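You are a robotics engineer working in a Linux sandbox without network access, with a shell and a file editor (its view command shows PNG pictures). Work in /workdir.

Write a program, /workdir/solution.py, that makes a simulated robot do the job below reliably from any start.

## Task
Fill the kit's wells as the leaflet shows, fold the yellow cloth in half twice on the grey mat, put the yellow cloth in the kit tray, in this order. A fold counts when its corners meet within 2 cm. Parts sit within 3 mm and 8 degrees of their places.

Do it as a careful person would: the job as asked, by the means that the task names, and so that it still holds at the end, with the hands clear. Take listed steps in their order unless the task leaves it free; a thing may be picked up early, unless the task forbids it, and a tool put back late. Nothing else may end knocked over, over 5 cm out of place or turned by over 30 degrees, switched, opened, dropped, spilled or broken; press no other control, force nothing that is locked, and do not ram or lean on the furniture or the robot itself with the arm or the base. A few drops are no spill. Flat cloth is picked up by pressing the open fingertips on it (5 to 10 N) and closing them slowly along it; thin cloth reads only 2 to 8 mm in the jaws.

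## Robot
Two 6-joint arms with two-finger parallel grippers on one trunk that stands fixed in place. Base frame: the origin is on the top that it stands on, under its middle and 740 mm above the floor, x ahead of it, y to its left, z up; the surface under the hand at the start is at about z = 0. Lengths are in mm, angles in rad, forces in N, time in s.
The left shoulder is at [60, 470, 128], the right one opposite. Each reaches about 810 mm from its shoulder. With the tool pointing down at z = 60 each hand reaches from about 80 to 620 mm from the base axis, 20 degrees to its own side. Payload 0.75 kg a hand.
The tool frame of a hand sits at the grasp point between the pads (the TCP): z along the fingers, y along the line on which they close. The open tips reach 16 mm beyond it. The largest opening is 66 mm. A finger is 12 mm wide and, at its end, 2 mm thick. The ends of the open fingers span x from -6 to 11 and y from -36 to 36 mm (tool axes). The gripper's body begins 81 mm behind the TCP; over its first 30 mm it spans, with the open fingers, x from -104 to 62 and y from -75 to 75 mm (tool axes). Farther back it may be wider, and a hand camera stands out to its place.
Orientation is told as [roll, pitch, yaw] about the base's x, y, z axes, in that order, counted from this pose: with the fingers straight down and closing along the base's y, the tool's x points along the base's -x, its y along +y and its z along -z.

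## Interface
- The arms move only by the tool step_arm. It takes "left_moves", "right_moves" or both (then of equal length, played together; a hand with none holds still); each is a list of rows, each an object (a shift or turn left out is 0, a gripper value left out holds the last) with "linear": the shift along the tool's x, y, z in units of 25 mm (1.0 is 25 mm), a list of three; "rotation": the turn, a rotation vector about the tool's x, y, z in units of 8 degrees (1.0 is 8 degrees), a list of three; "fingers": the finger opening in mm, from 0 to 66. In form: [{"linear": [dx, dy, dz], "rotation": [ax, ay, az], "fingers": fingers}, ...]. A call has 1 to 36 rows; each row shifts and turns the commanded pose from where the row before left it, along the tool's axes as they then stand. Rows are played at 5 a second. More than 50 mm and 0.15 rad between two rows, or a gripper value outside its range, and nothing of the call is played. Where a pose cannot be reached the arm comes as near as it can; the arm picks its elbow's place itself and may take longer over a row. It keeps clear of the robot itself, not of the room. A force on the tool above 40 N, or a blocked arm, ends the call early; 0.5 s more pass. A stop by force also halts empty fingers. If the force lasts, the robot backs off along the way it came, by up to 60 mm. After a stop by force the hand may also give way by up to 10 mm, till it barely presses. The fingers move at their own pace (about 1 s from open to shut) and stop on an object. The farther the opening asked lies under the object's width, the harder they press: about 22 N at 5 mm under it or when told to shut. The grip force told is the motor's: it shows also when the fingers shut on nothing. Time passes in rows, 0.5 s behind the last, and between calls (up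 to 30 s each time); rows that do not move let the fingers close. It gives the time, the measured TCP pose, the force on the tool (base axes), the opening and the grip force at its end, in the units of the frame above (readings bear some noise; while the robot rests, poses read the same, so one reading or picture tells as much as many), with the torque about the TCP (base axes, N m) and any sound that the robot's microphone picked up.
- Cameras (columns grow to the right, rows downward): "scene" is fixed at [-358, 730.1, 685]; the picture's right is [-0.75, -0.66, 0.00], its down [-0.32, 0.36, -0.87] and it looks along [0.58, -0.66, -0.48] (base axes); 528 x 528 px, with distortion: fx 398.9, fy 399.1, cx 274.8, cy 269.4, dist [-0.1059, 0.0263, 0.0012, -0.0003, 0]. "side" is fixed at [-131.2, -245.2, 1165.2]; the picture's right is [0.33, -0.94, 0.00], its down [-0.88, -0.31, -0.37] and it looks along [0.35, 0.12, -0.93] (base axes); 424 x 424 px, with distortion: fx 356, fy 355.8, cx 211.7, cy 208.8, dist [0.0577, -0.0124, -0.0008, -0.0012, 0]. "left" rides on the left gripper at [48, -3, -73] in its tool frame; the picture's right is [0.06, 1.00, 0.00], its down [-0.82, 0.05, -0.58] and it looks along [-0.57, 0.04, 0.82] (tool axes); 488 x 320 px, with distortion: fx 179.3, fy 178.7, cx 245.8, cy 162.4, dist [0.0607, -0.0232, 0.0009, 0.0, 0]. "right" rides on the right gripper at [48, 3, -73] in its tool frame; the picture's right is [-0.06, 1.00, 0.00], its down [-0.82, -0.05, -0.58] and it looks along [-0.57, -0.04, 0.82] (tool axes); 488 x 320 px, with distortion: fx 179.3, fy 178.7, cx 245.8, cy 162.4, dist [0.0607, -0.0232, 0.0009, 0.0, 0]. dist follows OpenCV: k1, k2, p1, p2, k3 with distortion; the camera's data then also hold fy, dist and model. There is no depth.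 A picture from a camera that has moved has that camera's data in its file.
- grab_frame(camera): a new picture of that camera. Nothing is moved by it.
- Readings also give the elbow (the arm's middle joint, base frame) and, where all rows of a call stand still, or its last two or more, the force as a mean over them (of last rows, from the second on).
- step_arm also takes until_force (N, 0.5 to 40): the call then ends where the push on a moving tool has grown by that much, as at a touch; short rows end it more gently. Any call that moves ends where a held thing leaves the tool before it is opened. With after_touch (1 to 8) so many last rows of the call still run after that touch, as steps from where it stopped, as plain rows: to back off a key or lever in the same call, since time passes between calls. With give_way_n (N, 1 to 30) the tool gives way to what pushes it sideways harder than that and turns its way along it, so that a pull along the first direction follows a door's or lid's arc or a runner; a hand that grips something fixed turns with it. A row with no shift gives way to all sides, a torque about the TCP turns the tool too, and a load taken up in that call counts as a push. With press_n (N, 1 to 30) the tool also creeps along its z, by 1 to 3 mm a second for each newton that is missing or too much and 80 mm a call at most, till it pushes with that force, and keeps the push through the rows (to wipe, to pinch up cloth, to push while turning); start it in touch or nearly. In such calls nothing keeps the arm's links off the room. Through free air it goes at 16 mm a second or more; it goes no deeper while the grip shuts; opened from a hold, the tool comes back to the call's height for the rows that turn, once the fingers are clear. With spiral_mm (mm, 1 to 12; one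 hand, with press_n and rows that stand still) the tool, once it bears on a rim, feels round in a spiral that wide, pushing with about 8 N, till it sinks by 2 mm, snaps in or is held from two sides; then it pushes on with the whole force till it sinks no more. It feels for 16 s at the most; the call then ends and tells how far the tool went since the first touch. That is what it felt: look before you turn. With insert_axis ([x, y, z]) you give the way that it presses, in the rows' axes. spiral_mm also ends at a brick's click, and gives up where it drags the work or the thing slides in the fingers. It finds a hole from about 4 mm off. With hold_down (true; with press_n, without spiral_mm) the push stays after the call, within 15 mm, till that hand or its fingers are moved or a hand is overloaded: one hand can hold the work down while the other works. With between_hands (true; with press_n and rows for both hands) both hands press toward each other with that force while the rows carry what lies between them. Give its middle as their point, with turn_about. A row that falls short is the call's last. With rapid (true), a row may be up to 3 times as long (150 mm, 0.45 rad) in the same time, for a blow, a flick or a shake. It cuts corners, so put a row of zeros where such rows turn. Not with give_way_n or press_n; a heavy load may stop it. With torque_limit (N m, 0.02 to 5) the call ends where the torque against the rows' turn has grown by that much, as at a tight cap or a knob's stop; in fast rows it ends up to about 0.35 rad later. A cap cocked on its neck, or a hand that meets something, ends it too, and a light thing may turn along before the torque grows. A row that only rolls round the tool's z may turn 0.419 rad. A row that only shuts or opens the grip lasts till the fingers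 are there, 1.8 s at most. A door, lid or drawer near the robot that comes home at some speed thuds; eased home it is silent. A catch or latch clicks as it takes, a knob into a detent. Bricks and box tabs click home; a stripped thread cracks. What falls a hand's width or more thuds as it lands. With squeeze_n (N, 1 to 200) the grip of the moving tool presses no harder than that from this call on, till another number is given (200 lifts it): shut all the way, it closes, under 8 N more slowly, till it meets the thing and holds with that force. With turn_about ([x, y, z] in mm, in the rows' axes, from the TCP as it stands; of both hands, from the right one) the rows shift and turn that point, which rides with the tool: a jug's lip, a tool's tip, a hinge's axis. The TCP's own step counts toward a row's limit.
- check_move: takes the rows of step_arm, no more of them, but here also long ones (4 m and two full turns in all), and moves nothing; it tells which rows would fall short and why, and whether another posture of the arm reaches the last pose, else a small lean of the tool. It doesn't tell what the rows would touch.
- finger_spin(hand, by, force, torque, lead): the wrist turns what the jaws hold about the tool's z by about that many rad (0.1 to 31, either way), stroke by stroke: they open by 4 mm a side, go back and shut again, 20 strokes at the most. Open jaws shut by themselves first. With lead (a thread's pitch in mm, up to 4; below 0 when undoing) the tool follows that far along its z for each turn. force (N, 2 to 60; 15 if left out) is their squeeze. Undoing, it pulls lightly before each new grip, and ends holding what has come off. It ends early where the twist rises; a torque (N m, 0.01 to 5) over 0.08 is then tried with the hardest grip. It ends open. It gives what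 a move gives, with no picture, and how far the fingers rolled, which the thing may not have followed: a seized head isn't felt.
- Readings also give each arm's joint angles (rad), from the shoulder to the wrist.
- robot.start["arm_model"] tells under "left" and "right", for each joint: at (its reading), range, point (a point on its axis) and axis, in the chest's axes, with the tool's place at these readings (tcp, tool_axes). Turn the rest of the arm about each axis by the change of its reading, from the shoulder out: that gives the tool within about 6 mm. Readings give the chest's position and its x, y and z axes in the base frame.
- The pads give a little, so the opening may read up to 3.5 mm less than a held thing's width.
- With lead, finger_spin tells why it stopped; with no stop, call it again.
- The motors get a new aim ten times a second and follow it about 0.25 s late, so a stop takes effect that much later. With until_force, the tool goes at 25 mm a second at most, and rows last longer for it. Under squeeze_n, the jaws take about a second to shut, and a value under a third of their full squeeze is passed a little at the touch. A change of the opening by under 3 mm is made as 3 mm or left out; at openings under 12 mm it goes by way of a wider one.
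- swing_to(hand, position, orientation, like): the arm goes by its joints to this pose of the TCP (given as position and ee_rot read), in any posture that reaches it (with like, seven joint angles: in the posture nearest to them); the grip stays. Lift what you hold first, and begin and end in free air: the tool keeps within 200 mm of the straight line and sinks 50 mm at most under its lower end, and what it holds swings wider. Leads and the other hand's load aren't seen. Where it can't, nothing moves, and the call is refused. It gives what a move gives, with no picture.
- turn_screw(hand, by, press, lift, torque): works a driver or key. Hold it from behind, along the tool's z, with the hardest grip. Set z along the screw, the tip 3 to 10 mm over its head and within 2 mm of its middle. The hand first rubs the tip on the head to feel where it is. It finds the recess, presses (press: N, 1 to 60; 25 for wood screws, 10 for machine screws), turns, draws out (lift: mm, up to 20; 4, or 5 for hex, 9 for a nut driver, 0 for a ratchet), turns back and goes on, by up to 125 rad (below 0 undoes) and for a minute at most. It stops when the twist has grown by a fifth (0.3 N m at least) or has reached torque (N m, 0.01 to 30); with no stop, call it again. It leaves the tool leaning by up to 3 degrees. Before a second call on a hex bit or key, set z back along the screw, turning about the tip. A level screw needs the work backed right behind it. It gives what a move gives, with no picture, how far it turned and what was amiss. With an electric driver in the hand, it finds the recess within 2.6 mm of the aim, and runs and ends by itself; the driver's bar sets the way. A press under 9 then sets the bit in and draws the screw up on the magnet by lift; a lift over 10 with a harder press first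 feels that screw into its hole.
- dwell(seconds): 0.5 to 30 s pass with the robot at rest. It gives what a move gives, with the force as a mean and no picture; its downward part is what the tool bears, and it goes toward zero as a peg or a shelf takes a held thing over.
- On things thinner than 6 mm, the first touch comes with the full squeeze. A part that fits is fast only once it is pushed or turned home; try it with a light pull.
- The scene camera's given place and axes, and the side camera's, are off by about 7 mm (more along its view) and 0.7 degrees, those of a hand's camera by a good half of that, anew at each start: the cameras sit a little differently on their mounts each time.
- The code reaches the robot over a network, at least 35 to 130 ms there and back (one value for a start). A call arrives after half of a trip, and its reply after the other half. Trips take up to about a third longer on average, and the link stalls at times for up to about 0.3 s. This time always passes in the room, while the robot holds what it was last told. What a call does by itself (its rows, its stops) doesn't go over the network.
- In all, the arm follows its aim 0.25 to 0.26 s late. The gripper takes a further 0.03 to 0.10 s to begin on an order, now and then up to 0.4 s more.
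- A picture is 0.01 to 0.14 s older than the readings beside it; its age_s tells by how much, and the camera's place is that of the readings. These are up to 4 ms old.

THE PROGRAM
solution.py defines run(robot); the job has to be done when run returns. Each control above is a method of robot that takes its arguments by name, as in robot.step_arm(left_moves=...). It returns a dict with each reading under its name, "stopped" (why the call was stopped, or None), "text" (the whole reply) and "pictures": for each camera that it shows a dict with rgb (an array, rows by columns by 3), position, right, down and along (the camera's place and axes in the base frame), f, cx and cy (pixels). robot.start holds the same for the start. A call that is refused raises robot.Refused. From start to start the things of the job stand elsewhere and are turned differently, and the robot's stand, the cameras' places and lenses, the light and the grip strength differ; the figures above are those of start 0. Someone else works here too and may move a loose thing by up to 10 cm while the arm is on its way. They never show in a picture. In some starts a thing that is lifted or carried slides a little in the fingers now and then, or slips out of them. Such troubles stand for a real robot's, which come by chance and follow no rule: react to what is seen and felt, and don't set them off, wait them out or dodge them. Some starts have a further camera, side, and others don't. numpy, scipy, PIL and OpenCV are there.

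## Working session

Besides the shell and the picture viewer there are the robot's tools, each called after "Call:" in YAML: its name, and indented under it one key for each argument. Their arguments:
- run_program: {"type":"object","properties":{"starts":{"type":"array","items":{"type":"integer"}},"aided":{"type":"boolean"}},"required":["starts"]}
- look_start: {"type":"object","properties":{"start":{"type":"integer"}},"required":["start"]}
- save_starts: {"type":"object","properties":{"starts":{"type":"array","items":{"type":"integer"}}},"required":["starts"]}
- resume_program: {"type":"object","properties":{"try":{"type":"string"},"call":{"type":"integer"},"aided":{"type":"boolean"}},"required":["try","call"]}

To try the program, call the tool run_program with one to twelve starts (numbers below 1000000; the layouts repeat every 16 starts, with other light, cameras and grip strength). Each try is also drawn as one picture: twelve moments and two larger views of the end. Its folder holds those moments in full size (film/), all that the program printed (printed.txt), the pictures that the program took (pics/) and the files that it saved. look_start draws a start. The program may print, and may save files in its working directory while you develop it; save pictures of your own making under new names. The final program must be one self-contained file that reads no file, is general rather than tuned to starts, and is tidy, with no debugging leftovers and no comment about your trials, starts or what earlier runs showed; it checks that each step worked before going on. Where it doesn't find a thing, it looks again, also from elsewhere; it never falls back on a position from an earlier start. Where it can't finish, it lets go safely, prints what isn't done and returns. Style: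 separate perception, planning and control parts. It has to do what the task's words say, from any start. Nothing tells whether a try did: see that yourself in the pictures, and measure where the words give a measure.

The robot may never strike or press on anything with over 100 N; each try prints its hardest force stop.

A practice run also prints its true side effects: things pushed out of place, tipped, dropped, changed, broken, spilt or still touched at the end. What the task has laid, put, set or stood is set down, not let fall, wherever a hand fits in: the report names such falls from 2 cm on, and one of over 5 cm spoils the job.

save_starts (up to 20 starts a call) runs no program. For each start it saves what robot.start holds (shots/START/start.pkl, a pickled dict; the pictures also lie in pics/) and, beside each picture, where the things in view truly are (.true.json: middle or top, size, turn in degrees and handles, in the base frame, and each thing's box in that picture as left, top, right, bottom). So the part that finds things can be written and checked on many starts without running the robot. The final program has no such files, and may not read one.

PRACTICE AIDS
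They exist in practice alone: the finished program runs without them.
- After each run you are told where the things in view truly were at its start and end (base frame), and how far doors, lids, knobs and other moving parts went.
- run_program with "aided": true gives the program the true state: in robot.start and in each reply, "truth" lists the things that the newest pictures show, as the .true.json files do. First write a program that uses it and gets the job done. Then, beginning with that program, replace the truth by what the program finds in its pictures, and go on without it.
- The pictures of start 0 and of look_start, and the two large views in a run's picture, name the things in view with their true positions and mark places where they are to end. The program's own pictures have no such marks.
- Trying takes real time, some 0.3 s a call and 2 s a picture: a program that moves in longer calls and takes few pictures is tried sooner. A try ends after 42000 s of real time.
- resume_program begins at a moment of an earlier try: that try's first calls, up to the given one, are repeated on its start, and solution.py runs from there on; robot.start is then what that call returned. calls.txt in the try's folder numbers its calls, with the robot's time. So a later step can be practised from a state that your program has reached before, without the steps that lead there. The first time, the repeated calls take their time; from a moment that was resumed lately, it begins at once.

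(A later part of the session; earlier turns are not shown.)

```bash
cd /workdir; for s in 74 75 76 77 78 79 80 82 83 84; do echo "== $s"; awk '/FLAT/{f=1} f{print} /RESULT1/{exit}' runs/033_start$s/log.txt | cut -c1-260; grep -B2 FLAT runs/033_start$s/log.txt | head -2 | cut -c1-220; done
```

```text
== 74
[187 279s] FLAT
[191 291s] bare 2715 0
[192 291s] bare 1166 0
[196 297s] touch right [-1.   1.8  1.8] [0.1 0.6 3.4]
[196 297s] touch left [ 1.6 -0.2  1.8] [ 0.2  2.4 10.5]
[198 307s] pinched r [-1.7 -0.9  1.4] 10N gap 2.4 l [0.3 1.6 1.9] 8N gap 2.7
[199 307s] fold1 pinch [[62, 296, 1], [93, 2, 9], [262, 30, 9], [323, 310, 1]] [[182, 283, 2], [206, 39, 2]] [2.7, 2.4]
[201 311s] fold1 hang [[184, 316, 37], [23, 76, 26], [47, 57, 1], [194, 313, 10]] [[181, 288, 158], [36, 89, 145]] [2.7, 2.4]
[204 316s] landed {'right': (array([ 0.8, -1. , -0.3]), 2.7), 'left': (array([-1. ,  1.1, -0.9]), 2.7)}
[205 316s] fold1 land [[242, 268, 8], [70, 31, 11], [45, 44, 1], [221, 286, 2]] [[323, 181, 6], [177, -17, 7]] [2.7, 2.7]
[217 333s] LOOK fold1 4 [[241, 269, 6], [72, 28, 11], [46, 42, 1], [220, 285, 2]] [27, 31, 294, 297, 299, 299] 0.56 11.0 | seen 53 [161, 295, 160, 297] 1 5 MB 279
[217 333s] RESULT1 pairs [27, 31, 294, 297, 299, 299] C [[-120, 143, 6], [-109, -150, 11], [-138, -155, 1], [-146, 144, 2]] sides [160.6, 295.3, 160.3, 296.9] 0.5 4.6 quad [[-142, -155], [19, -150], [11, 146], [-149, 142]]
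[187 279s] LOOK open 4 [[43, 292, 1], [76, 0, 9], [276, 32, 10], [340, 309, 1]] [203, 284, 293, 298, 349, 406] 0.9 20.0 | seen 85 [233, 290, 296, 294] 2 16 MB 279
[187 279s] PLAN (-40, {'right': (array([175.8, -16.4,   7. ]), array([   0.,    0., -100.]), array([   0.,    0., -100.])), 'left': (array([324. , 180.3,   7. ]), array([   0.,    0., -100.]), array([   0.,    0., -100.]
== 75
[173 228s] FLAT
[177 240s] bare 2985 0
[178 240s] bare 1223 0
[182 245s] touch right [-0.1 -0.1  1.4] [0.2 2.2 4.5]
[182 245s] touch left [-0.5  0.5  2.3] [-3.2  4.6 21.8]
[184 255s] pinched r [ 0.3 -0.1  1.2] 8N gap 2.3 l [-0.5 -0.7  2.3] 16N gap 4.2
[185 255s] fold1 pinch [[75, 354, 1], [27, 60, 6], [287, 16, 1], [333, 310, 1]] [[192, 309, 2], [158, 60, 1]] [4.2, 2.3]
[187 259s] fold1 hang [[187, 317, 35], [6, 87, 26], [14, 66, 16], [191, 302, 4]] [[183, 290, 154], [34, 90, 149]] [2.7, 1.9]
[190 264s] landed {'right': (array([ 0.2, -0.8, -2.2]), 1.9), 'left': (array([ 1.3, -0.4, -0.5]), 2.7)}
[191 264s] fold1 land [[247, 275, 1], [60, 45, 10], [51, 33, 3], [215, 282, 1]] [[327, 181, 7], [175, -19, 5]] [2.7, 1.9]
[203 280s] LOOK fold1 4 [[246, 275, 1], [59, 45, 9], [51, 33, 4], [215, 282, 1]] [15, 32, 284, 297, 298, 311] 0.54 16.0 | seen 50 [142, 291, 158, 311] 6 13 MB 280
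[203 280s] RESULT1 pairs [15, 32, 284, 297, 298, 311] C [[-119, 152, 1], [-130, -145, 9], [-130, -159, 4], [-148, 139, 1]] sides [142.5, 291.1, 158.0, 310.5] 6.0 12.5 quad [[-130, -157], [12, -145], [8, 146], [-150, 153]]
[173 228s] LOOK open 4 [[55, 354, 1], [13, 61, 6], [306, 17, 1], [347, 308, 1]] [295, 295, 296, 296, 416, 420] 1.0 8.0 | seen 95 [292, 290, 292, 294] 1 4 MB 280
[173 228s] PLAN (-43, {'right': (array([174.6, -18. ,   7. ]), array([   0.,    0., -100.]), array([   0.,    0., -100.])), 'left': (array([325.2, 181.9,   7. ]), array([   0.,    0., -100.]), array([   0.,    0., -100.]
== 76
[231 367s] FLAT
[235 380s] bare 2907 0
[236 380s] bare 1182 0
[241 386s] touch right [ 1.3 -0.9  3.8] [-0.3  0.3  3.2]
[241 386s] touch left [0.9 0.1 1.8] [-2.6  0.8 10.7]
[243 394s] pinched r [3.2 0.8 1.7] 5N gap 2.2 l [-0.2  0.9  1.7] 8N gap 4.4
[244 394s] fold1 pinch [[80, 3, 1], [337, 20, 5], [325, 317, 1], [64, 301, 1]] [[193, 287, 2], [204, 32, 2]] [4.4, 2.2]
[246 398s] fold1 hang [[0, 83, 29], [35, 69, 18], [203, 310, 25], [196, 305, 25]] [[183, 291, 158], [38, 89, 151]] [2.2, 2.1]
[249 404s] landed {'right': (array([-0.2,  0.5,  0.8]), 2.1), 'left': (array([ 0.7, -0.4, -0.1]), 2.3)}
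[250 404s] fold1 land [[59, 38, 5], [62, 42, 1], [242, 281, 1], [234, 280, 3]] [[326, 181, 7], [175, -17, 8]] [2.3, 2.1]
[262 420s] LOOK fold1 4 [[63, 32, 5], [63, 39, 1], [240, 281, 1], [232, 279, 3]] [8, 8, 293, 298, 299, 305] 0.52 13.0 | seen 48 [146, 292, 146, 304] 2 5 MB 280
[262 420s] RESULT1 pairs [8, 8, 293, 298, 299, 305] C [[-119, -152, 5], [-123, -147, 1], [-128, 152, 1], [-133, 146, 3]] sides [146.0, 292.4, 145.9, 304.5] 2.4 5.3 quad [[-124, -153], [21, -142], [12, 150], [-134, 152]]
[231 367s] LOOK open 4 [[68, 4, 1], [356, 23, 4], [343, 317, 1], [52, 301, 1]] [289, 291, 294, 297, 413, 416] 1.0 9.0 | seen 95 [293, 293, 294, 291] 1 5 MB 280
[231 367s] PLAN (-43, {'right': (array([174.8, -17.8,   7. ]), array([   0.,    0., -100.]), array([ -7., -10., -99.])), 'left': (array([325.1, 181.6,   7. ]), array([   0.,    0., -100.]), array([   0.,    0., -100.]))}
== 77
[245 385s] FLAT
[249 397s] bare 2912 0
[250 397s] bare 1285 0
[257 405s] touch right [ 0.6 -0.4  2.3] [-0.1  0.5  2.3]
[257 405s] touch left [ 0.6 -0.1  1.8] [0.3 0.8 9.5]
[259 416s] pinched r [1.4 0.3 1.9] 5N gap 2.4 l [0.  0.5 1.9] 8N gap 3.7
[260 416s] fold1 pinch [[67, 304, 1], [78, 8, 1], [327, 15, 8], [330, 307, 1]] [[187, 283, 2], [198, 30, 2]] [3.7, 2.4]
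[262 420s] fold1 hang [[201, 314, 39], [25, 81, 33], [23, 67, 22], [184, 309, 9]] [[182, 290, 157], [34, 88, 151]] [2.2, 2.3]
[265 425s] landed {'right': (array([0.2, 0.8, 0.3]), 2.3), 'left': (array([ 1.5, -0.3,  0.4]), 2.2)}
[266 425s] fold1 land [[253, 276, 2], [66, 47, 4], [59, 36, 4], [221, 283, 1]] [[327, 181, 7], [175, -17, 7]] [2.2, 2.3]
[278 441s] LOOK fold1 4 [[252, 276, 2], [68, 44, 4], [62, 33, 4], [219, 282, 1]] [13, 34, 282, 294, 296, 308] 0.53 16.0 | seen 50 [144, 293, 155, 311] 7 13 MB 279
[278 441s] RESULT1 pairs [13, 34, 282, 294, 296, 308] C [[-115, 156, 2], [-123, -140, 4], [-121, -152, 4], [-145, 141, 1]] sides [143.7, 293.0, 155.3, 310.7] 6.7 13.1 quad [[-127, -153], [16, -145], [10, 148], [-145, 157]]
[245 385s] LOOK open 4 [[49, 304, 1], [65, 8, 1], [345, 22, 9], [345, 307, 1]] [280, 285, 296, 296, 409, 410] 0.99 12.0 | seen 95 [293, 287, 296, 295] 1 7 MB 279
[245 385s] PLAN (-42, {'right': (array([174.9, -17.7,   7. ]), array([   0.,    0., -100.]), array([   0.,    0., -100.])), 'left': (array([325. , 181.5,   7. ]), array([   0.,    0., -100.]), array([   0.,    0., -100.]
== 78
[170 229s] FLAT
[174 242s] bare 3152 0
[175 242s] bare 1167 0
[180 248s] touch right [-0.5  0.   1.1] [3.  6.7 1.1]
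[180 248s] touch left [-0.3  0.6  2.3] [-3.4 -0.7 12.7]
[182 257s] pinched r [-0.1 -0.6  0.8] 6N gap 2.8 l [-0.7 -0.3  2.3] 17N gap 5.3
[183 257s] fold1 pinch [[126, 324, 1], [161, 29, 9], [420, 64, 1], [374, 358, 1]] [[249, 316, 2], [274, 64, 1]] [5.3, 2.8]
[185 262s] fold1 hang [[183, 316, 37], [11, 81, 41], [23, 82, 4], [193, 320, 24]] [[182, 292, 156], [33, 88, 152]] [2.2, 2.8]
[188 268s] landed {'right': (array([ 0.7,  0.6, -0.2]), 2.8), 'left': (array([ 1.7, -0.3,  1.5]), 2.2)}
[189 268s] fold1 land [[247, 273, 3], [71, 37, 12], [52, 60, 7], [247, 282, 2]] [[327, 182, 9], [175, -17, 7]] [2.2, 2.8]
[201 284s] LOOK fold1 4 [[249, 272, 3], [71, 37, 12], [52, 60, 7], [247, 282, 2]] [10, 30, 290, 295, 296, 302] 0.53 15.0 | seen 50 [160, 291, 143, 302] 3 10 MB 279
[201 284s] RESULT1 pairs [10, 30, 290, 295, 296, 302] C [[-115, 152, 3], [-116, -143, 12], [-145, -137, 7], [-123, 158, 2]] sides [160.0, 291.5, 142.6, 302.2] 2.7 9.9 quad [[-146, -145], [14, -146], [13, 145], [-129, 157]]
[170 229s] LOOK open 4 [[105, 315, 1], [144, 27, 9], [423, 62, 1], [397, 359, 1]] [281, 290, 296, 297, 406, 417] 0.99 13.0 | seen 95 [288, 294, 298, 291] 1 6 MB 279
[170 229s] PLAN (-48, {'right': (array([174.6, -18.1,   7. ]), array([ -1.,  12., -99.]), array([   0.,    0., -100.])), 'left': (array([325.3, 181.9,   7. ]), array([   0.,    0., -100.]), array([   0.,    0., -100.]))}
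== 79
[183 236s] FLAT
[187 248s] bare 2925 0
[188 248s] bare 1138 0
[194 254s] touch right [0.1 1.1 3. ] [0.9 1.4 1.8]
[194 254s] touch left [-0.3  0.9  1.3] [1.7 1.4 6.4]
[196 264s] pinched r [-0.4 -0.2  1.6] 7N gap 2.3 l [-0.9 -0.2  1.1] 8N gap 2.8
[197 264s] fold1 pinch [[98, 280, 1], [157, -8, 10], [408, 39, 1], [357, 332, 1]] [[230, 288, 1], [271, 37, 2]] [2.8, 2.3]
[199 268s] fold1 hang [[175, 318, 21], [11, 78, 29], [23, 72, 13], [199, 308, 21]] [[182, 291, 156], [35, 89, 151]] [2.8, 2.3]
[201 273s] landed {'right': (array([ 0.4,  0.4, -0.2]), 2.3), 'left': (array([ 0.9, -0.6, -0.1]), 2.8)}
[202 273s] fold1 land [[227, 278, 3], [59, 36, 12], [53, 39, 4], [231, 278, 2]] [[326, 181, 7], [175, -17, 7]] [2.8, 2.3]
[214 288s] LOOK fold1 4 [[226, 277, 3], [61, 34, 12], [55, 37, 5], [230, 278, 2]] [4, 10, 294, 295, 297, 298] 0.51 12.0 | seen 48 [146, 290, 148, 298] 2 4 MB 280
[214 288s] RESULT1 pairs [4, 10, 294, 295, 297, 298] C [[-137, 142, 3], [-122, -152, 12], [-128, -153, 5], [-134, 145, 2]] sides [146.1, 289.8, 147.8, 297.6] 2.2 3.9 quad [[-131, -154], [15, -146], [11, 144], [-136, 143]]
[183 236s] LOOK open 4 [[87, 280, 1], [140, -9, 10], [427, 47, 1], [376, 337, 1]] [293, 294, 295, 295, 412, 419] 1.0 10.0 | seen 95 [295, 288, 290, 295] 3 4 MB 280
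[183 236s] PLAN (-43, {'right': (array([174.8, -17.7,   7. ]), array([   0.,    0., -100.]), array([   0.,    0., -100.])), 'left': (array([325. , 181.6,   7. ]), array([   0.,    0., -100.]), array([   0.,    0., -100.]
== 80
[171 233s] FLAT
[175 245s] bare 3025 0
[176 245s] bare 1244 0
[183 253s] touch right [-1.5  0.9  1.3] [0.9 1.5 3.8]
[183 253s] touch left [ 0.2 -0.1  2. ] [-1.3  1.4 18.5]
[185 262s] pinched r [-1.1 -1.4  1. ] 9N gap 3.6 l [0.1 0.1 2. ] 17N gap 6.2
[186 262s] fold1 pinch [[115, 322, 3], [146, 30, 12], [403, 52, 1], [376, 347, 1]] [[239, 312, 2], [256, 64, 2]] [6.2, 3.6]
[188 267s] fold1 hang [[183, 315, 35], [14, 79, 31], [53, 51, 1], [193, 310, 6]] [[183, 290, 155], [33, 91, 145]] [2.3, 2.7]
[190 271s] landed {'right': (array([ 0.4,  0.7, -0.3]), 2.6), 'left': (array([ 0.6,  0.9, -0.5]), 2.3)}
[191 271s] fold1 land [[241, 271, 5], [68, 32, 14], [40, 50, 1], [219, 287, 2]] [[326, 183, 6], [175, -17, 7]] [2.3, 2.6]
[203 288s] LOOK fold1 4 [[241, 271, 4], [68, 33, 14], [40, 50, 1], [219, 287, 2]] [27, 35, 293, 296, 297, 298] 0.56 14.0 | seen 53 [160, 295, 161, 297] 0 2 MB 281
[203 288s] RESULT1 pairs [27, 35, 293, 296, 297, 298] C [[-121, 145, 4], [-116, -148, 14], [-149, -152, 1], [-148, 146, 2]] sides [160.3, 295.4, 161.2, 297.3] 0.4 2.4 quad [[-148, -152], [12, -150], [12, 146], [-150, 146]]
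[171 233s] LOOK open 4 [[97, 319, 3], [125, 31, 13], [417, 55, 1], [391, 350, 1]] [289, 293, 295, 296, 415, 415] 1.0 13.0 | seen 95 [292, 295, 294, 290] 2 2 MB 281
[171 233s] PLAN (-48, {'right': (array([174.6, -18. ,   7. ]), array([ -1.,  12., -99.]), array([   0.,    0., -100.])), 'left': (array([325.2, 181.8,   7. ]), array([   0.,    0., -100.]), array([   0.,    0., -100.]))}
== 82
[248 366s] FLAT
[252 379s] bare 2752 0
[253 379s] bare 959 0
[260 387s] touch right [-0.9  1.   3.8] [-0.5  0.1  2.4]
[260 387s] touch left [ 0.9 -1.1  2.7] [-0.3  2.5 12. ]
[262 396s] pinched r [ 1.1 -1.5  1.8] 7N gap 4.2 l [1.1 0.7 2.6] 7N gap 3.5
[263 396s] fold1 pinch [[113, 299, 1], [147, 8, 1], [328, 19, 2], [317, 315, 1]] [[213, 285, 3], [228, 34, 2]] [3.5, 4.2]
[265 400s] fold1 hang [[205, 296, 1], [32, 59, 8], [38, 59, 57], [189, 313, 53]] [[182, 289, 157], [35, 89, 150]] [2.0, 2.2]
[267 405s] landed {'right': (array([-1.2,  0.2, -0. ]), 2.2), 'left': (array([ 0.8, -0.9,  0.1]), 2.2)}
[268 405s] fold1 land [[229, 272, 1], [47, 41, 4], [124, -18, 4], [250, 249, 3]] [[326, 181, 7], [174, -18, 7]] [2.2, 2.2]
[280 421s] LOOK fold1 4 [[226, 259, 1], [58, 20, 3], [137, -34, 4], [246, 241, 3]] [27, 96, 291, 293, 296, 307] 0.57 28.0 | seen 54 [176, 298, 156, 285] 4 12 MB 280
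[280 421s] RESULT1 pairs [27, 96, 291, 293, 296, 307] C [[-126, 127, 1], [-116, -165, 3], [-20, -161, 4], [-99, 125, 3]] sides [175.7, 298.0, 156.5, 284.9] 4.1 11.6 quad [[-132, -157], [44, -154], [17, 143], [-139, 128]]
[248 366s] LOOK open 4 [[105, 300, 1], [121, 8, 1], [351, 29, 3], [333, 319, 1]] [229, 230, 291, 293, 367, 376] 0.9 10.0 | seen 85 [265, 290, 265, 293] 1 7 MB 280
[248 366s] PLAN (-43, {'right': (array([174.8, -17.8,   7. ]), array([   0.,    0., -100.]), array([   0.,    0., -100.])), 'left': (array([325. , 181.6,   7. ]), array([   0.,    0., -100.]), array([   0.,    0., -100.]
== 83
[197 278s] FLAT
[201 290s] bare 2973 0
[202 290s] bare 1312 0
[209 298s] touch right [-0.7 -0.5  4.6] [ 0.6 -2.   2.7]
[209 298s] touch left [-2.   3.3  2.6] [-2.9  4.2 18.2]
[211 309s] pinched r [ 3.4 -0.9  2.4] 2N gap 2.2 l [-3.5 -1.7  2.6] 12N gap 2.2
[212 309s] fold1 pinch [[67, 297, 1], [90, 2, 9], [339, 15, 1], [330, 311, 1]] [[186, 284, 3], [208, 28, 1]] [2.2, 2.2]
[214 313s] fold1 hang [[180, 313, 35], [7, 84, 42], [11, 66, 24], [176, 306, 7]] [[182, 290, 155], [35, 87, 150]] [2.2, 1.8]
[217 319s] landed {'right': (array([ 0.8, -0.1, -3.9]), 1.6), 'left': (array([ 1.2, -0.6, -0. ]), 2.2)}
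[218 319s] fold1 land [[241, 269, 3], [74, 26, 10], [55, 25, 4], [211, 277, 6]] [[326, 181, 7], [176, -18, 3]] [2.2, 1.6]
[230 335s] LOOK fold1 4 [[237, 266, 3], [82, 16, 10], [62, 14, 4], [206, 273, 5]] [21, 32, 286, 295, 297, 307] 0.53 22.0 | seen 50 [140, 296, 162, 310] 4 11 MB 279
[230 335s] RESULT1 pairs [21, 32, 286, 295, 297, 307] C [[-121, 140, 3], [-94, -154, 10], [-109, -167, 4], [-150, 127, 5]] sides [139.5, 296.4, 161.8, 309.9] 4.0 10.8 quad [[-111, -171], [27, -150], [10, 146], [-151, 136]]
[197 278s] LOOK open 4 [[48, 294, 2], [76, 0, 9], [362, 27, 1], [333, 316, 1]] [286, 287, 291, 296, 408, 412] 0.99 13.0 | seen 95 [298, 292, 291, 290] 0 5 MB 279
[197 278s] PLAN (-40, {'right': (array([175. , -17.6,   7. ]), array([   0.,    0., -100.]), array([   0.,    0., -100.])), 'left': (array([324.9, 181.4,   7. ]), array([   0.,    0., -100.]), array([   0.,    0., -100.]
== 84
[149 204s] FLAT
[153 213s] bare 2854 0
[154 213s] bare 2914 0
[161 221s] touch right [ 0.8 -0.6  2.3] [0.2 1.  1.8]
[161 221s] touch left [ 1.9 -0.8  2.5] [-1.9  1.7 12.8]
[163 231s] pinched r [0.9 0.3 1.2] 5N gap 3.0 l [-1.1  1.6  2.4] 9N gap 2.8
[164 231s] fold1 pinch [[34, 236, 1], [107, -50, 12], [362, 16, 1], [286, 304, 1]] [[165, 247, 3], [225, 1, 1]] [2.8, 3.0]
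[166 236s] fold1 hang [[169, 321, 21], [4, 83, 32], [17, 74, 20], [199, 305, 20]] [[182, 291, 156], [35, 90, 156]] [2.5, 3.0]
[168 240s] landed {'right': (array([ 0.9, -0.2,  0.2]), 2.8), 'left': (array([ 0.5, -0.4,  0.1]), 2.5)}
[169 240s] fold1 land [[230, 279, 3], [64, 38, 15], [73, 30, 5], [233, 277, 2]] [[325, 181, 7], [176, -18, 7]] [2.5, 2.8]
[181 253s] LOOK fold1 4 [[229, 279, 3], [64, 36, 16], [71, 31, 4], [233, 277, 2]] [5, 15, 294, 294, 294, 294] 0.51 16.0 | seen 48 [147, 290, 149, 298] 2 3 MB 280
[181 253s] RESULT1 pairs [5, 15, 294, 294, 294, 294] C [[-135, 144, 3], [-121, -149, 16], [-112, -148, 4], [-131, 145, 2]] sides [146.6, 289.6, 149.0, 298.3] 1.7 3.4 quad [[-125, -152], [21, -143], [13, 147], [-136, 146]]
[149 204s] LOOK open 4 [[21, 232, 1], [93, -53, 11], [377, 23, 1], [306, 307, 1]] [292, 294, 294, 294, 412, 418] 0.99 11.0 | seen 95 [291, 288, 292, 294] 3 3 MB 280
[149 204s] PLAN (-48, {'right': (array([174.9, -17.7,   7. ]), array([   0.,    0., -100.]), array([   0.,    0., -100.])), 'left': (array([325. , 181.5,   7. ]), array([  3., -12., -99.]), array([ -7., -10., -99.]))})
```

```bash
cd /workdir; cat src/60_control.py
```

```text
# ======================================================================================
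# Control: moving the hands
# ======================================================================================

ROW_SHIFT, ROW_TURN, MOST_ROWS = 25.0, 8 * DEG, 36
OTHER = {"left": "right", "right": "left"}


class Hand:
    """One arm as it is driven: where it is, and what it has been told.

    The joints stop short of their aim by their friction and hang below it by the arm's weight, so
    the pose that is commanded leads the wanted one by both.
    """

    PLAY = np.array([4.5, 8, 8, 0.5, 1, 5]) * 1e-3
    GIVE = np.array([0, 2.2, 3.2, 13, 13, 0]) * 1e-6

    def __init__(self, name, start):
        self.name = name
        self.arm = Arm(start["arm_model"][name], np.array(start["chest position"]))
        self.take(start)
        self.arm.mount = self.read.inverse() * View(start["pictures"][name]).read_pose
        self.command = self.read
        self.lead, self.bias = np.zeros(6), np.zeros(6)
        self.aim, self.push = self.joints, 0.0

    def take(self, reply):
        roll, pitch, yaw = reply[self.name + "_ee_rot"]
        self.read = tool_pose(reply[self.name + "_position"], yaw, pitch, roll)
        self.joints = self.arm.read_joints(self.read)
        self.gap = reply[self.name + "_finger_gap"]
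        self.force = np.array(reply[self.name + "_wrist_force"])

    @property
    def pose(self):
        """Where the tool truly is."""
        return self.arm.true_pose(self.joints)

    @property
    def goal(self):
        """Where the tool was last meant to be."""
        return self.arm.true_pose(self.aim)

    @property
    def surfaces(self):
        return self.arm.surfaces(self.joints, hand_points(self.gap))

    def sag(self, q):
        return np.array([0, 0.002 + 0.018 * self.arm.levers(q)[0], 0.010, 0, 0, 0])

    def give(self, q):
        """How far the joints give way to the force with which the fingertips are to push on the table."""
        if not self.push:
            return 0
        heights = np.array([self.arm.read_pose(q + step)(TIP)[2] for step in 1e-3 * np.eye(6)]) - self.arm.read_pose(q)(TIP)[2]
        return self.GIVE * self.push * heights * 1e3

    def row_to(self, q):
        """The row that brings the joints from their last aim to q, or as far toward it as a row can."""
        self.lead = np.clip(self.lead + 5 * (q - self.aim), -self.PLAY, self.PLAY)
        self.aim = q
        step = self.command.inverse() * self.arm.read_pose(self.arm.within_reach(q + self.lead + self.bias - self.sag(q) - self.give(q)))
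        shift, turn = step.p, rotation_vector(step.R)
        share = 1 / max(norm(shift) / 49.5, norm(turn) / 0.148, 1)
        self.command = self.command * Pose(share * shift, rotation(share * turn))
        return {"linear": (share * shift / ROW_SHIFT).tolist(), "rotation": (share * turn / ROW_TURN).tolist()}

    def restart(self, command):
        """Goes on from where the joints are, the robot's commanded pose being this one."""
        self.command, self.aim = command, self.joints
        self.lead, self.bias = np.zeros(6), np.zeros(6)

    def go_on(self):
        """Goes on after the robot has made the pose in which it rests its commanded one."""
        self.command, self.aim, self.bias = self.read, self.joints, self.sag(self.joints)

    def accept(self):
        """Takes the place where the joints have come to rest as their aim, without moving them."""
        self.bias = self.arm.read_joints(self.command) - self.joints - self.lead + self.sag(self.joints)
        self.aim = self.joints


class Driver:
    """Plays paths of true tool poses on the robot and takes pictures."""

    def __init__(self, robot):
        self.robot = robot
        self.hands = {name: Hand(name, robot.start) for name in ("left", "right")}
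        self.arms = {name: hand.arm for name, hand in self.hands.items()}
        self.fixed_cameras = [name for name in robot.start["pictures"] if name not in self.hands]

    def take(self, reply):
        for hand in self.hands.values():
            hand.take(reply)
        return reply

    def look(self, camera):
        view = View(self.robot.grab_frame(camera=camera)["pictures"][camera])
        if camera in self.hands:
            hand = self.hands[camera]
            view.hand, view.gap = camera, hand.gap
            view.joints = hand.arm.read_joints(view.read_pose * hand.arm.mount.inverse())
            view.pose = hand.arm.true_pose(view.joints) * hand.arm.true_mount()
            view.hide_fingers(hand.arm.true_mount())
            view.hide_small(self.hands[OTHER[camera]].surfaces[0], 16)
        return view

    def synchronise(self, name):
        """Makes the commanded pose known again, by a swing to where the hand is."""
        hand = self.hands[name]
        hand.restart(hand.arm.read_pose(hand.arm.within_reach(hand.joints - hand.sag(hand.joints))))
        angles = Rotation.from_matrix(hand.command.R @ POINTING_DOWN).as_euler("xyz")
        try:
            self.take(self.robot.swing_to(hand=name, position=hand.command.p.tolist(), orientation=angles.tolist()))
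        except self.robot.Refused:
            LOG("refused sync")

    def play(self, paths, gaps=None, **options):
        """Plays lists of joint angles, one for each row, and gives why that was stopped, if it was.

        gaps gives a hand's opening, or a list of openings for the rows.
        """
        count = max(len(path) for path in paths.values())
        for first in range(0, count, MOST_ROWS):
            moves, commanded = {}, {}
            for name, path in paths.items():
                hand, rows = self.hands[name], []
                commanded[name] = [hand.command]
                for index in range(first, min(first + MOST_ROWS, count)):
                    rows.append(hand.row_to(path[min(index, len(path) - 1)]))
                    commanded[name].append(hand.command)
                    if gaps and name in gaps:
                        openings = np.atleast_1d(gaps[name])
                        rows[-1]["fingers"] = float(np.clip(openings[min(index, len(openings) - 1)], 0, FULL_GAP))
                moves[name + "_moves"] = rows
            reply = self.take(self.robot.step_arm(**moves, **options))
            stopped = reply["stopped"]
            if stopped:
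                for name in paths:
                    hand = self.hands[name]
                    if "on the row's line" in stopped:
                        hand.restart(nearest_on_path(commanded[name], hand.read.p))
                    else:
                        hand.go_on()
                return stopped
            short = [name for name in paths if any(key.startswith(name + " hand out of reach") for key in reply)]
            for name in short:
                LOG("SHORT", [v for k, v in reply.items() if "out of reach" in k])
                self.synchronise(name)
            if short:
                return "out of reach"
        return None

    def move(self, routes, speed=200.0, gaps=None, rest=0, **options):
        """Moves hands together along straight lines through poses, and waits rest rows."""
        routes = {name: [self.hands[name].goal] + (route if isinstance(route, list) else [route]) for name, route in routes.items()}
        paths = joint_paths(self.arms, routes, speed)
        return self.play({name: path + path[-1:] * rest for name, path in paths.items()}, gaps, **options)

    def swing(self, scene, name, pose, gap):
        """Takes a hand that stands free to a pose, keeping clear of all things and of the other arm."""
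        hand = self.hands[name]
        rows = free_swing(hand.arm, scene, hand.aim, hand.arm.joints(pose), hand_points(max(gap, hand.gap)), self.hands[OTHER[name]].surfaces)
        return self.play({name: rows}, {name: gap})

    def settle(self, goals, point=TIP, tolerance=0.6, tries=3, upright=0.3):
        """Corrects hands that stand free near their goals till a point of the tool is within tolerance; its height counts by upright."""
        for _ in range(tries):
            off = {}
            for name, goal in goals.items():
                self.hands[name].accept()
                miss = self.hands[name].pose(point) - goal(point)
                if norm(miss * [1, 1, upright]) > tolerance:
                    off[name] = goal if upright else goal.shifted(np.clip(miss[2], -3, 3) * Z)
            if not off:
                return
            self.move(off, speed=20)

    def grip(self, gaps, **options):
        """Opens or shuts fingers where the hands stand."""
        self.take(self.robot.step_arm(**{name + "_moves": [{"fingers": float(gap)}] for name, gap in gaps.items()}, **options))

    def shut_slowly(self, names):
        """Shuts hands in small steps where they stand."""
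        first = max(self.hands[name].gap for name in names)
        rows = [{"fingers": float(gap)} for gap in np.r_[np.linspace(first, 13, 2 + int(first / 7))[1:], 0]]
        if self.take(self.robot.step_arm(**{name + "_moves": rows for name in names}))["stopped"]:
            for name in names:
                self.hands[name].go_on()
            self.slide_fingers(dict.fromkeys(names, 0), 0)

    def slide_fingers(self, sides, gap, **options):
        """Opens or shuts hands slowly, moving each so that its finger on one side (1 or -1, along y) stays put, or rises to keep the other up."""
        hands = {name: self.hands[name] for name in sides}
        starts = {name: (hand.goal, hand.gap) for name, hand in hands.items()}

        def pose_at(name, opening):
            start, first = starts[name]
            shift = sides[name] * (first - opening) / 2 * start.R[:, 1]
            return start.shifted(shift + max(-2 * shift[2], 0) * (opening > first) * Z)

        for _ in range(4):
            ends = {name: np.maximum([hand.gap, gap], 13) for name, hand in hands.items()}
            count = 2 + int(max(np.ptp(pair) for pair in ends.values()) / 5.5)
            openings = {name: np.r_[np.linspace(*ends[name], count)[int(hand.gap > 13):], gap, gap] for name, hand in hands.items()}
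            paths = {name: [hand.arm.joints(pose_at(name, opening)) for opening in openings[name]] for name, hand in hands.items()}
            if not self.play(paths, openings, **options):
                return

    def press(self, goals, force):
        """Sets fingertips that stand just above their goals on the table, and pushes them down with a force."""
        self.move(goals, speed=25)
        for name in goals:
            hand = self.hands[name]
            LOG("touch", name, hand.pose(TIP) - goals[name](TIP), hand.force)
            hand.aim, hand.push = hand.arm.joints(hand.goal.shifted(np.clip(hand.pose(TIP)[2] - 1, 0, 3) * Z)), force
        self.play({name: [self.hands[name].aim] * 2 for name in goals})

    def relax(self):
        for hand in self.hands.values():
            hand.push = 0.0


class Worker:
    """Moves one hand about among the things on the table."""

    def __init__(self, driver, scene, name):
        self.driver, self.scene, self.name = driver, scene, name
        self.hand = driver.hands[name]
        self.load = np.zeros((0, 3))

    def move(self, route, gap=None, **options):
        return self.driver.move({self.name: route}, gaps=None if gap is None else {self.name: gap}, **options)

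    def travel(self, goal, gap=None, without=()):
        """Brings the hand over all things to the goal, or as near above it as there is room."""
        body = np.r_[hand_points(gap or self.hand.gap), hand_points(self.hand.gap), self.load]
        route = route_over(self.hand.arm, self.scene, self.hand.goal, goal, body, 14, without)
        if route[0].p[2] > self.hand.goal.p[2] + 3:
            self.move(route[0], speed=120)
        return self.move(route[1:], gap)

    def look_round(self, spots, gap=None, without=()):
        """Views of these spots of the table, each from two sides and from above all parts."""
        views = []
        for spot in spots:
            for pose in lookouts(self.hand.arm, spot):
                self.travel(pose, gap, without)
                views.append(self.driver.look(self.name))
        return views
```

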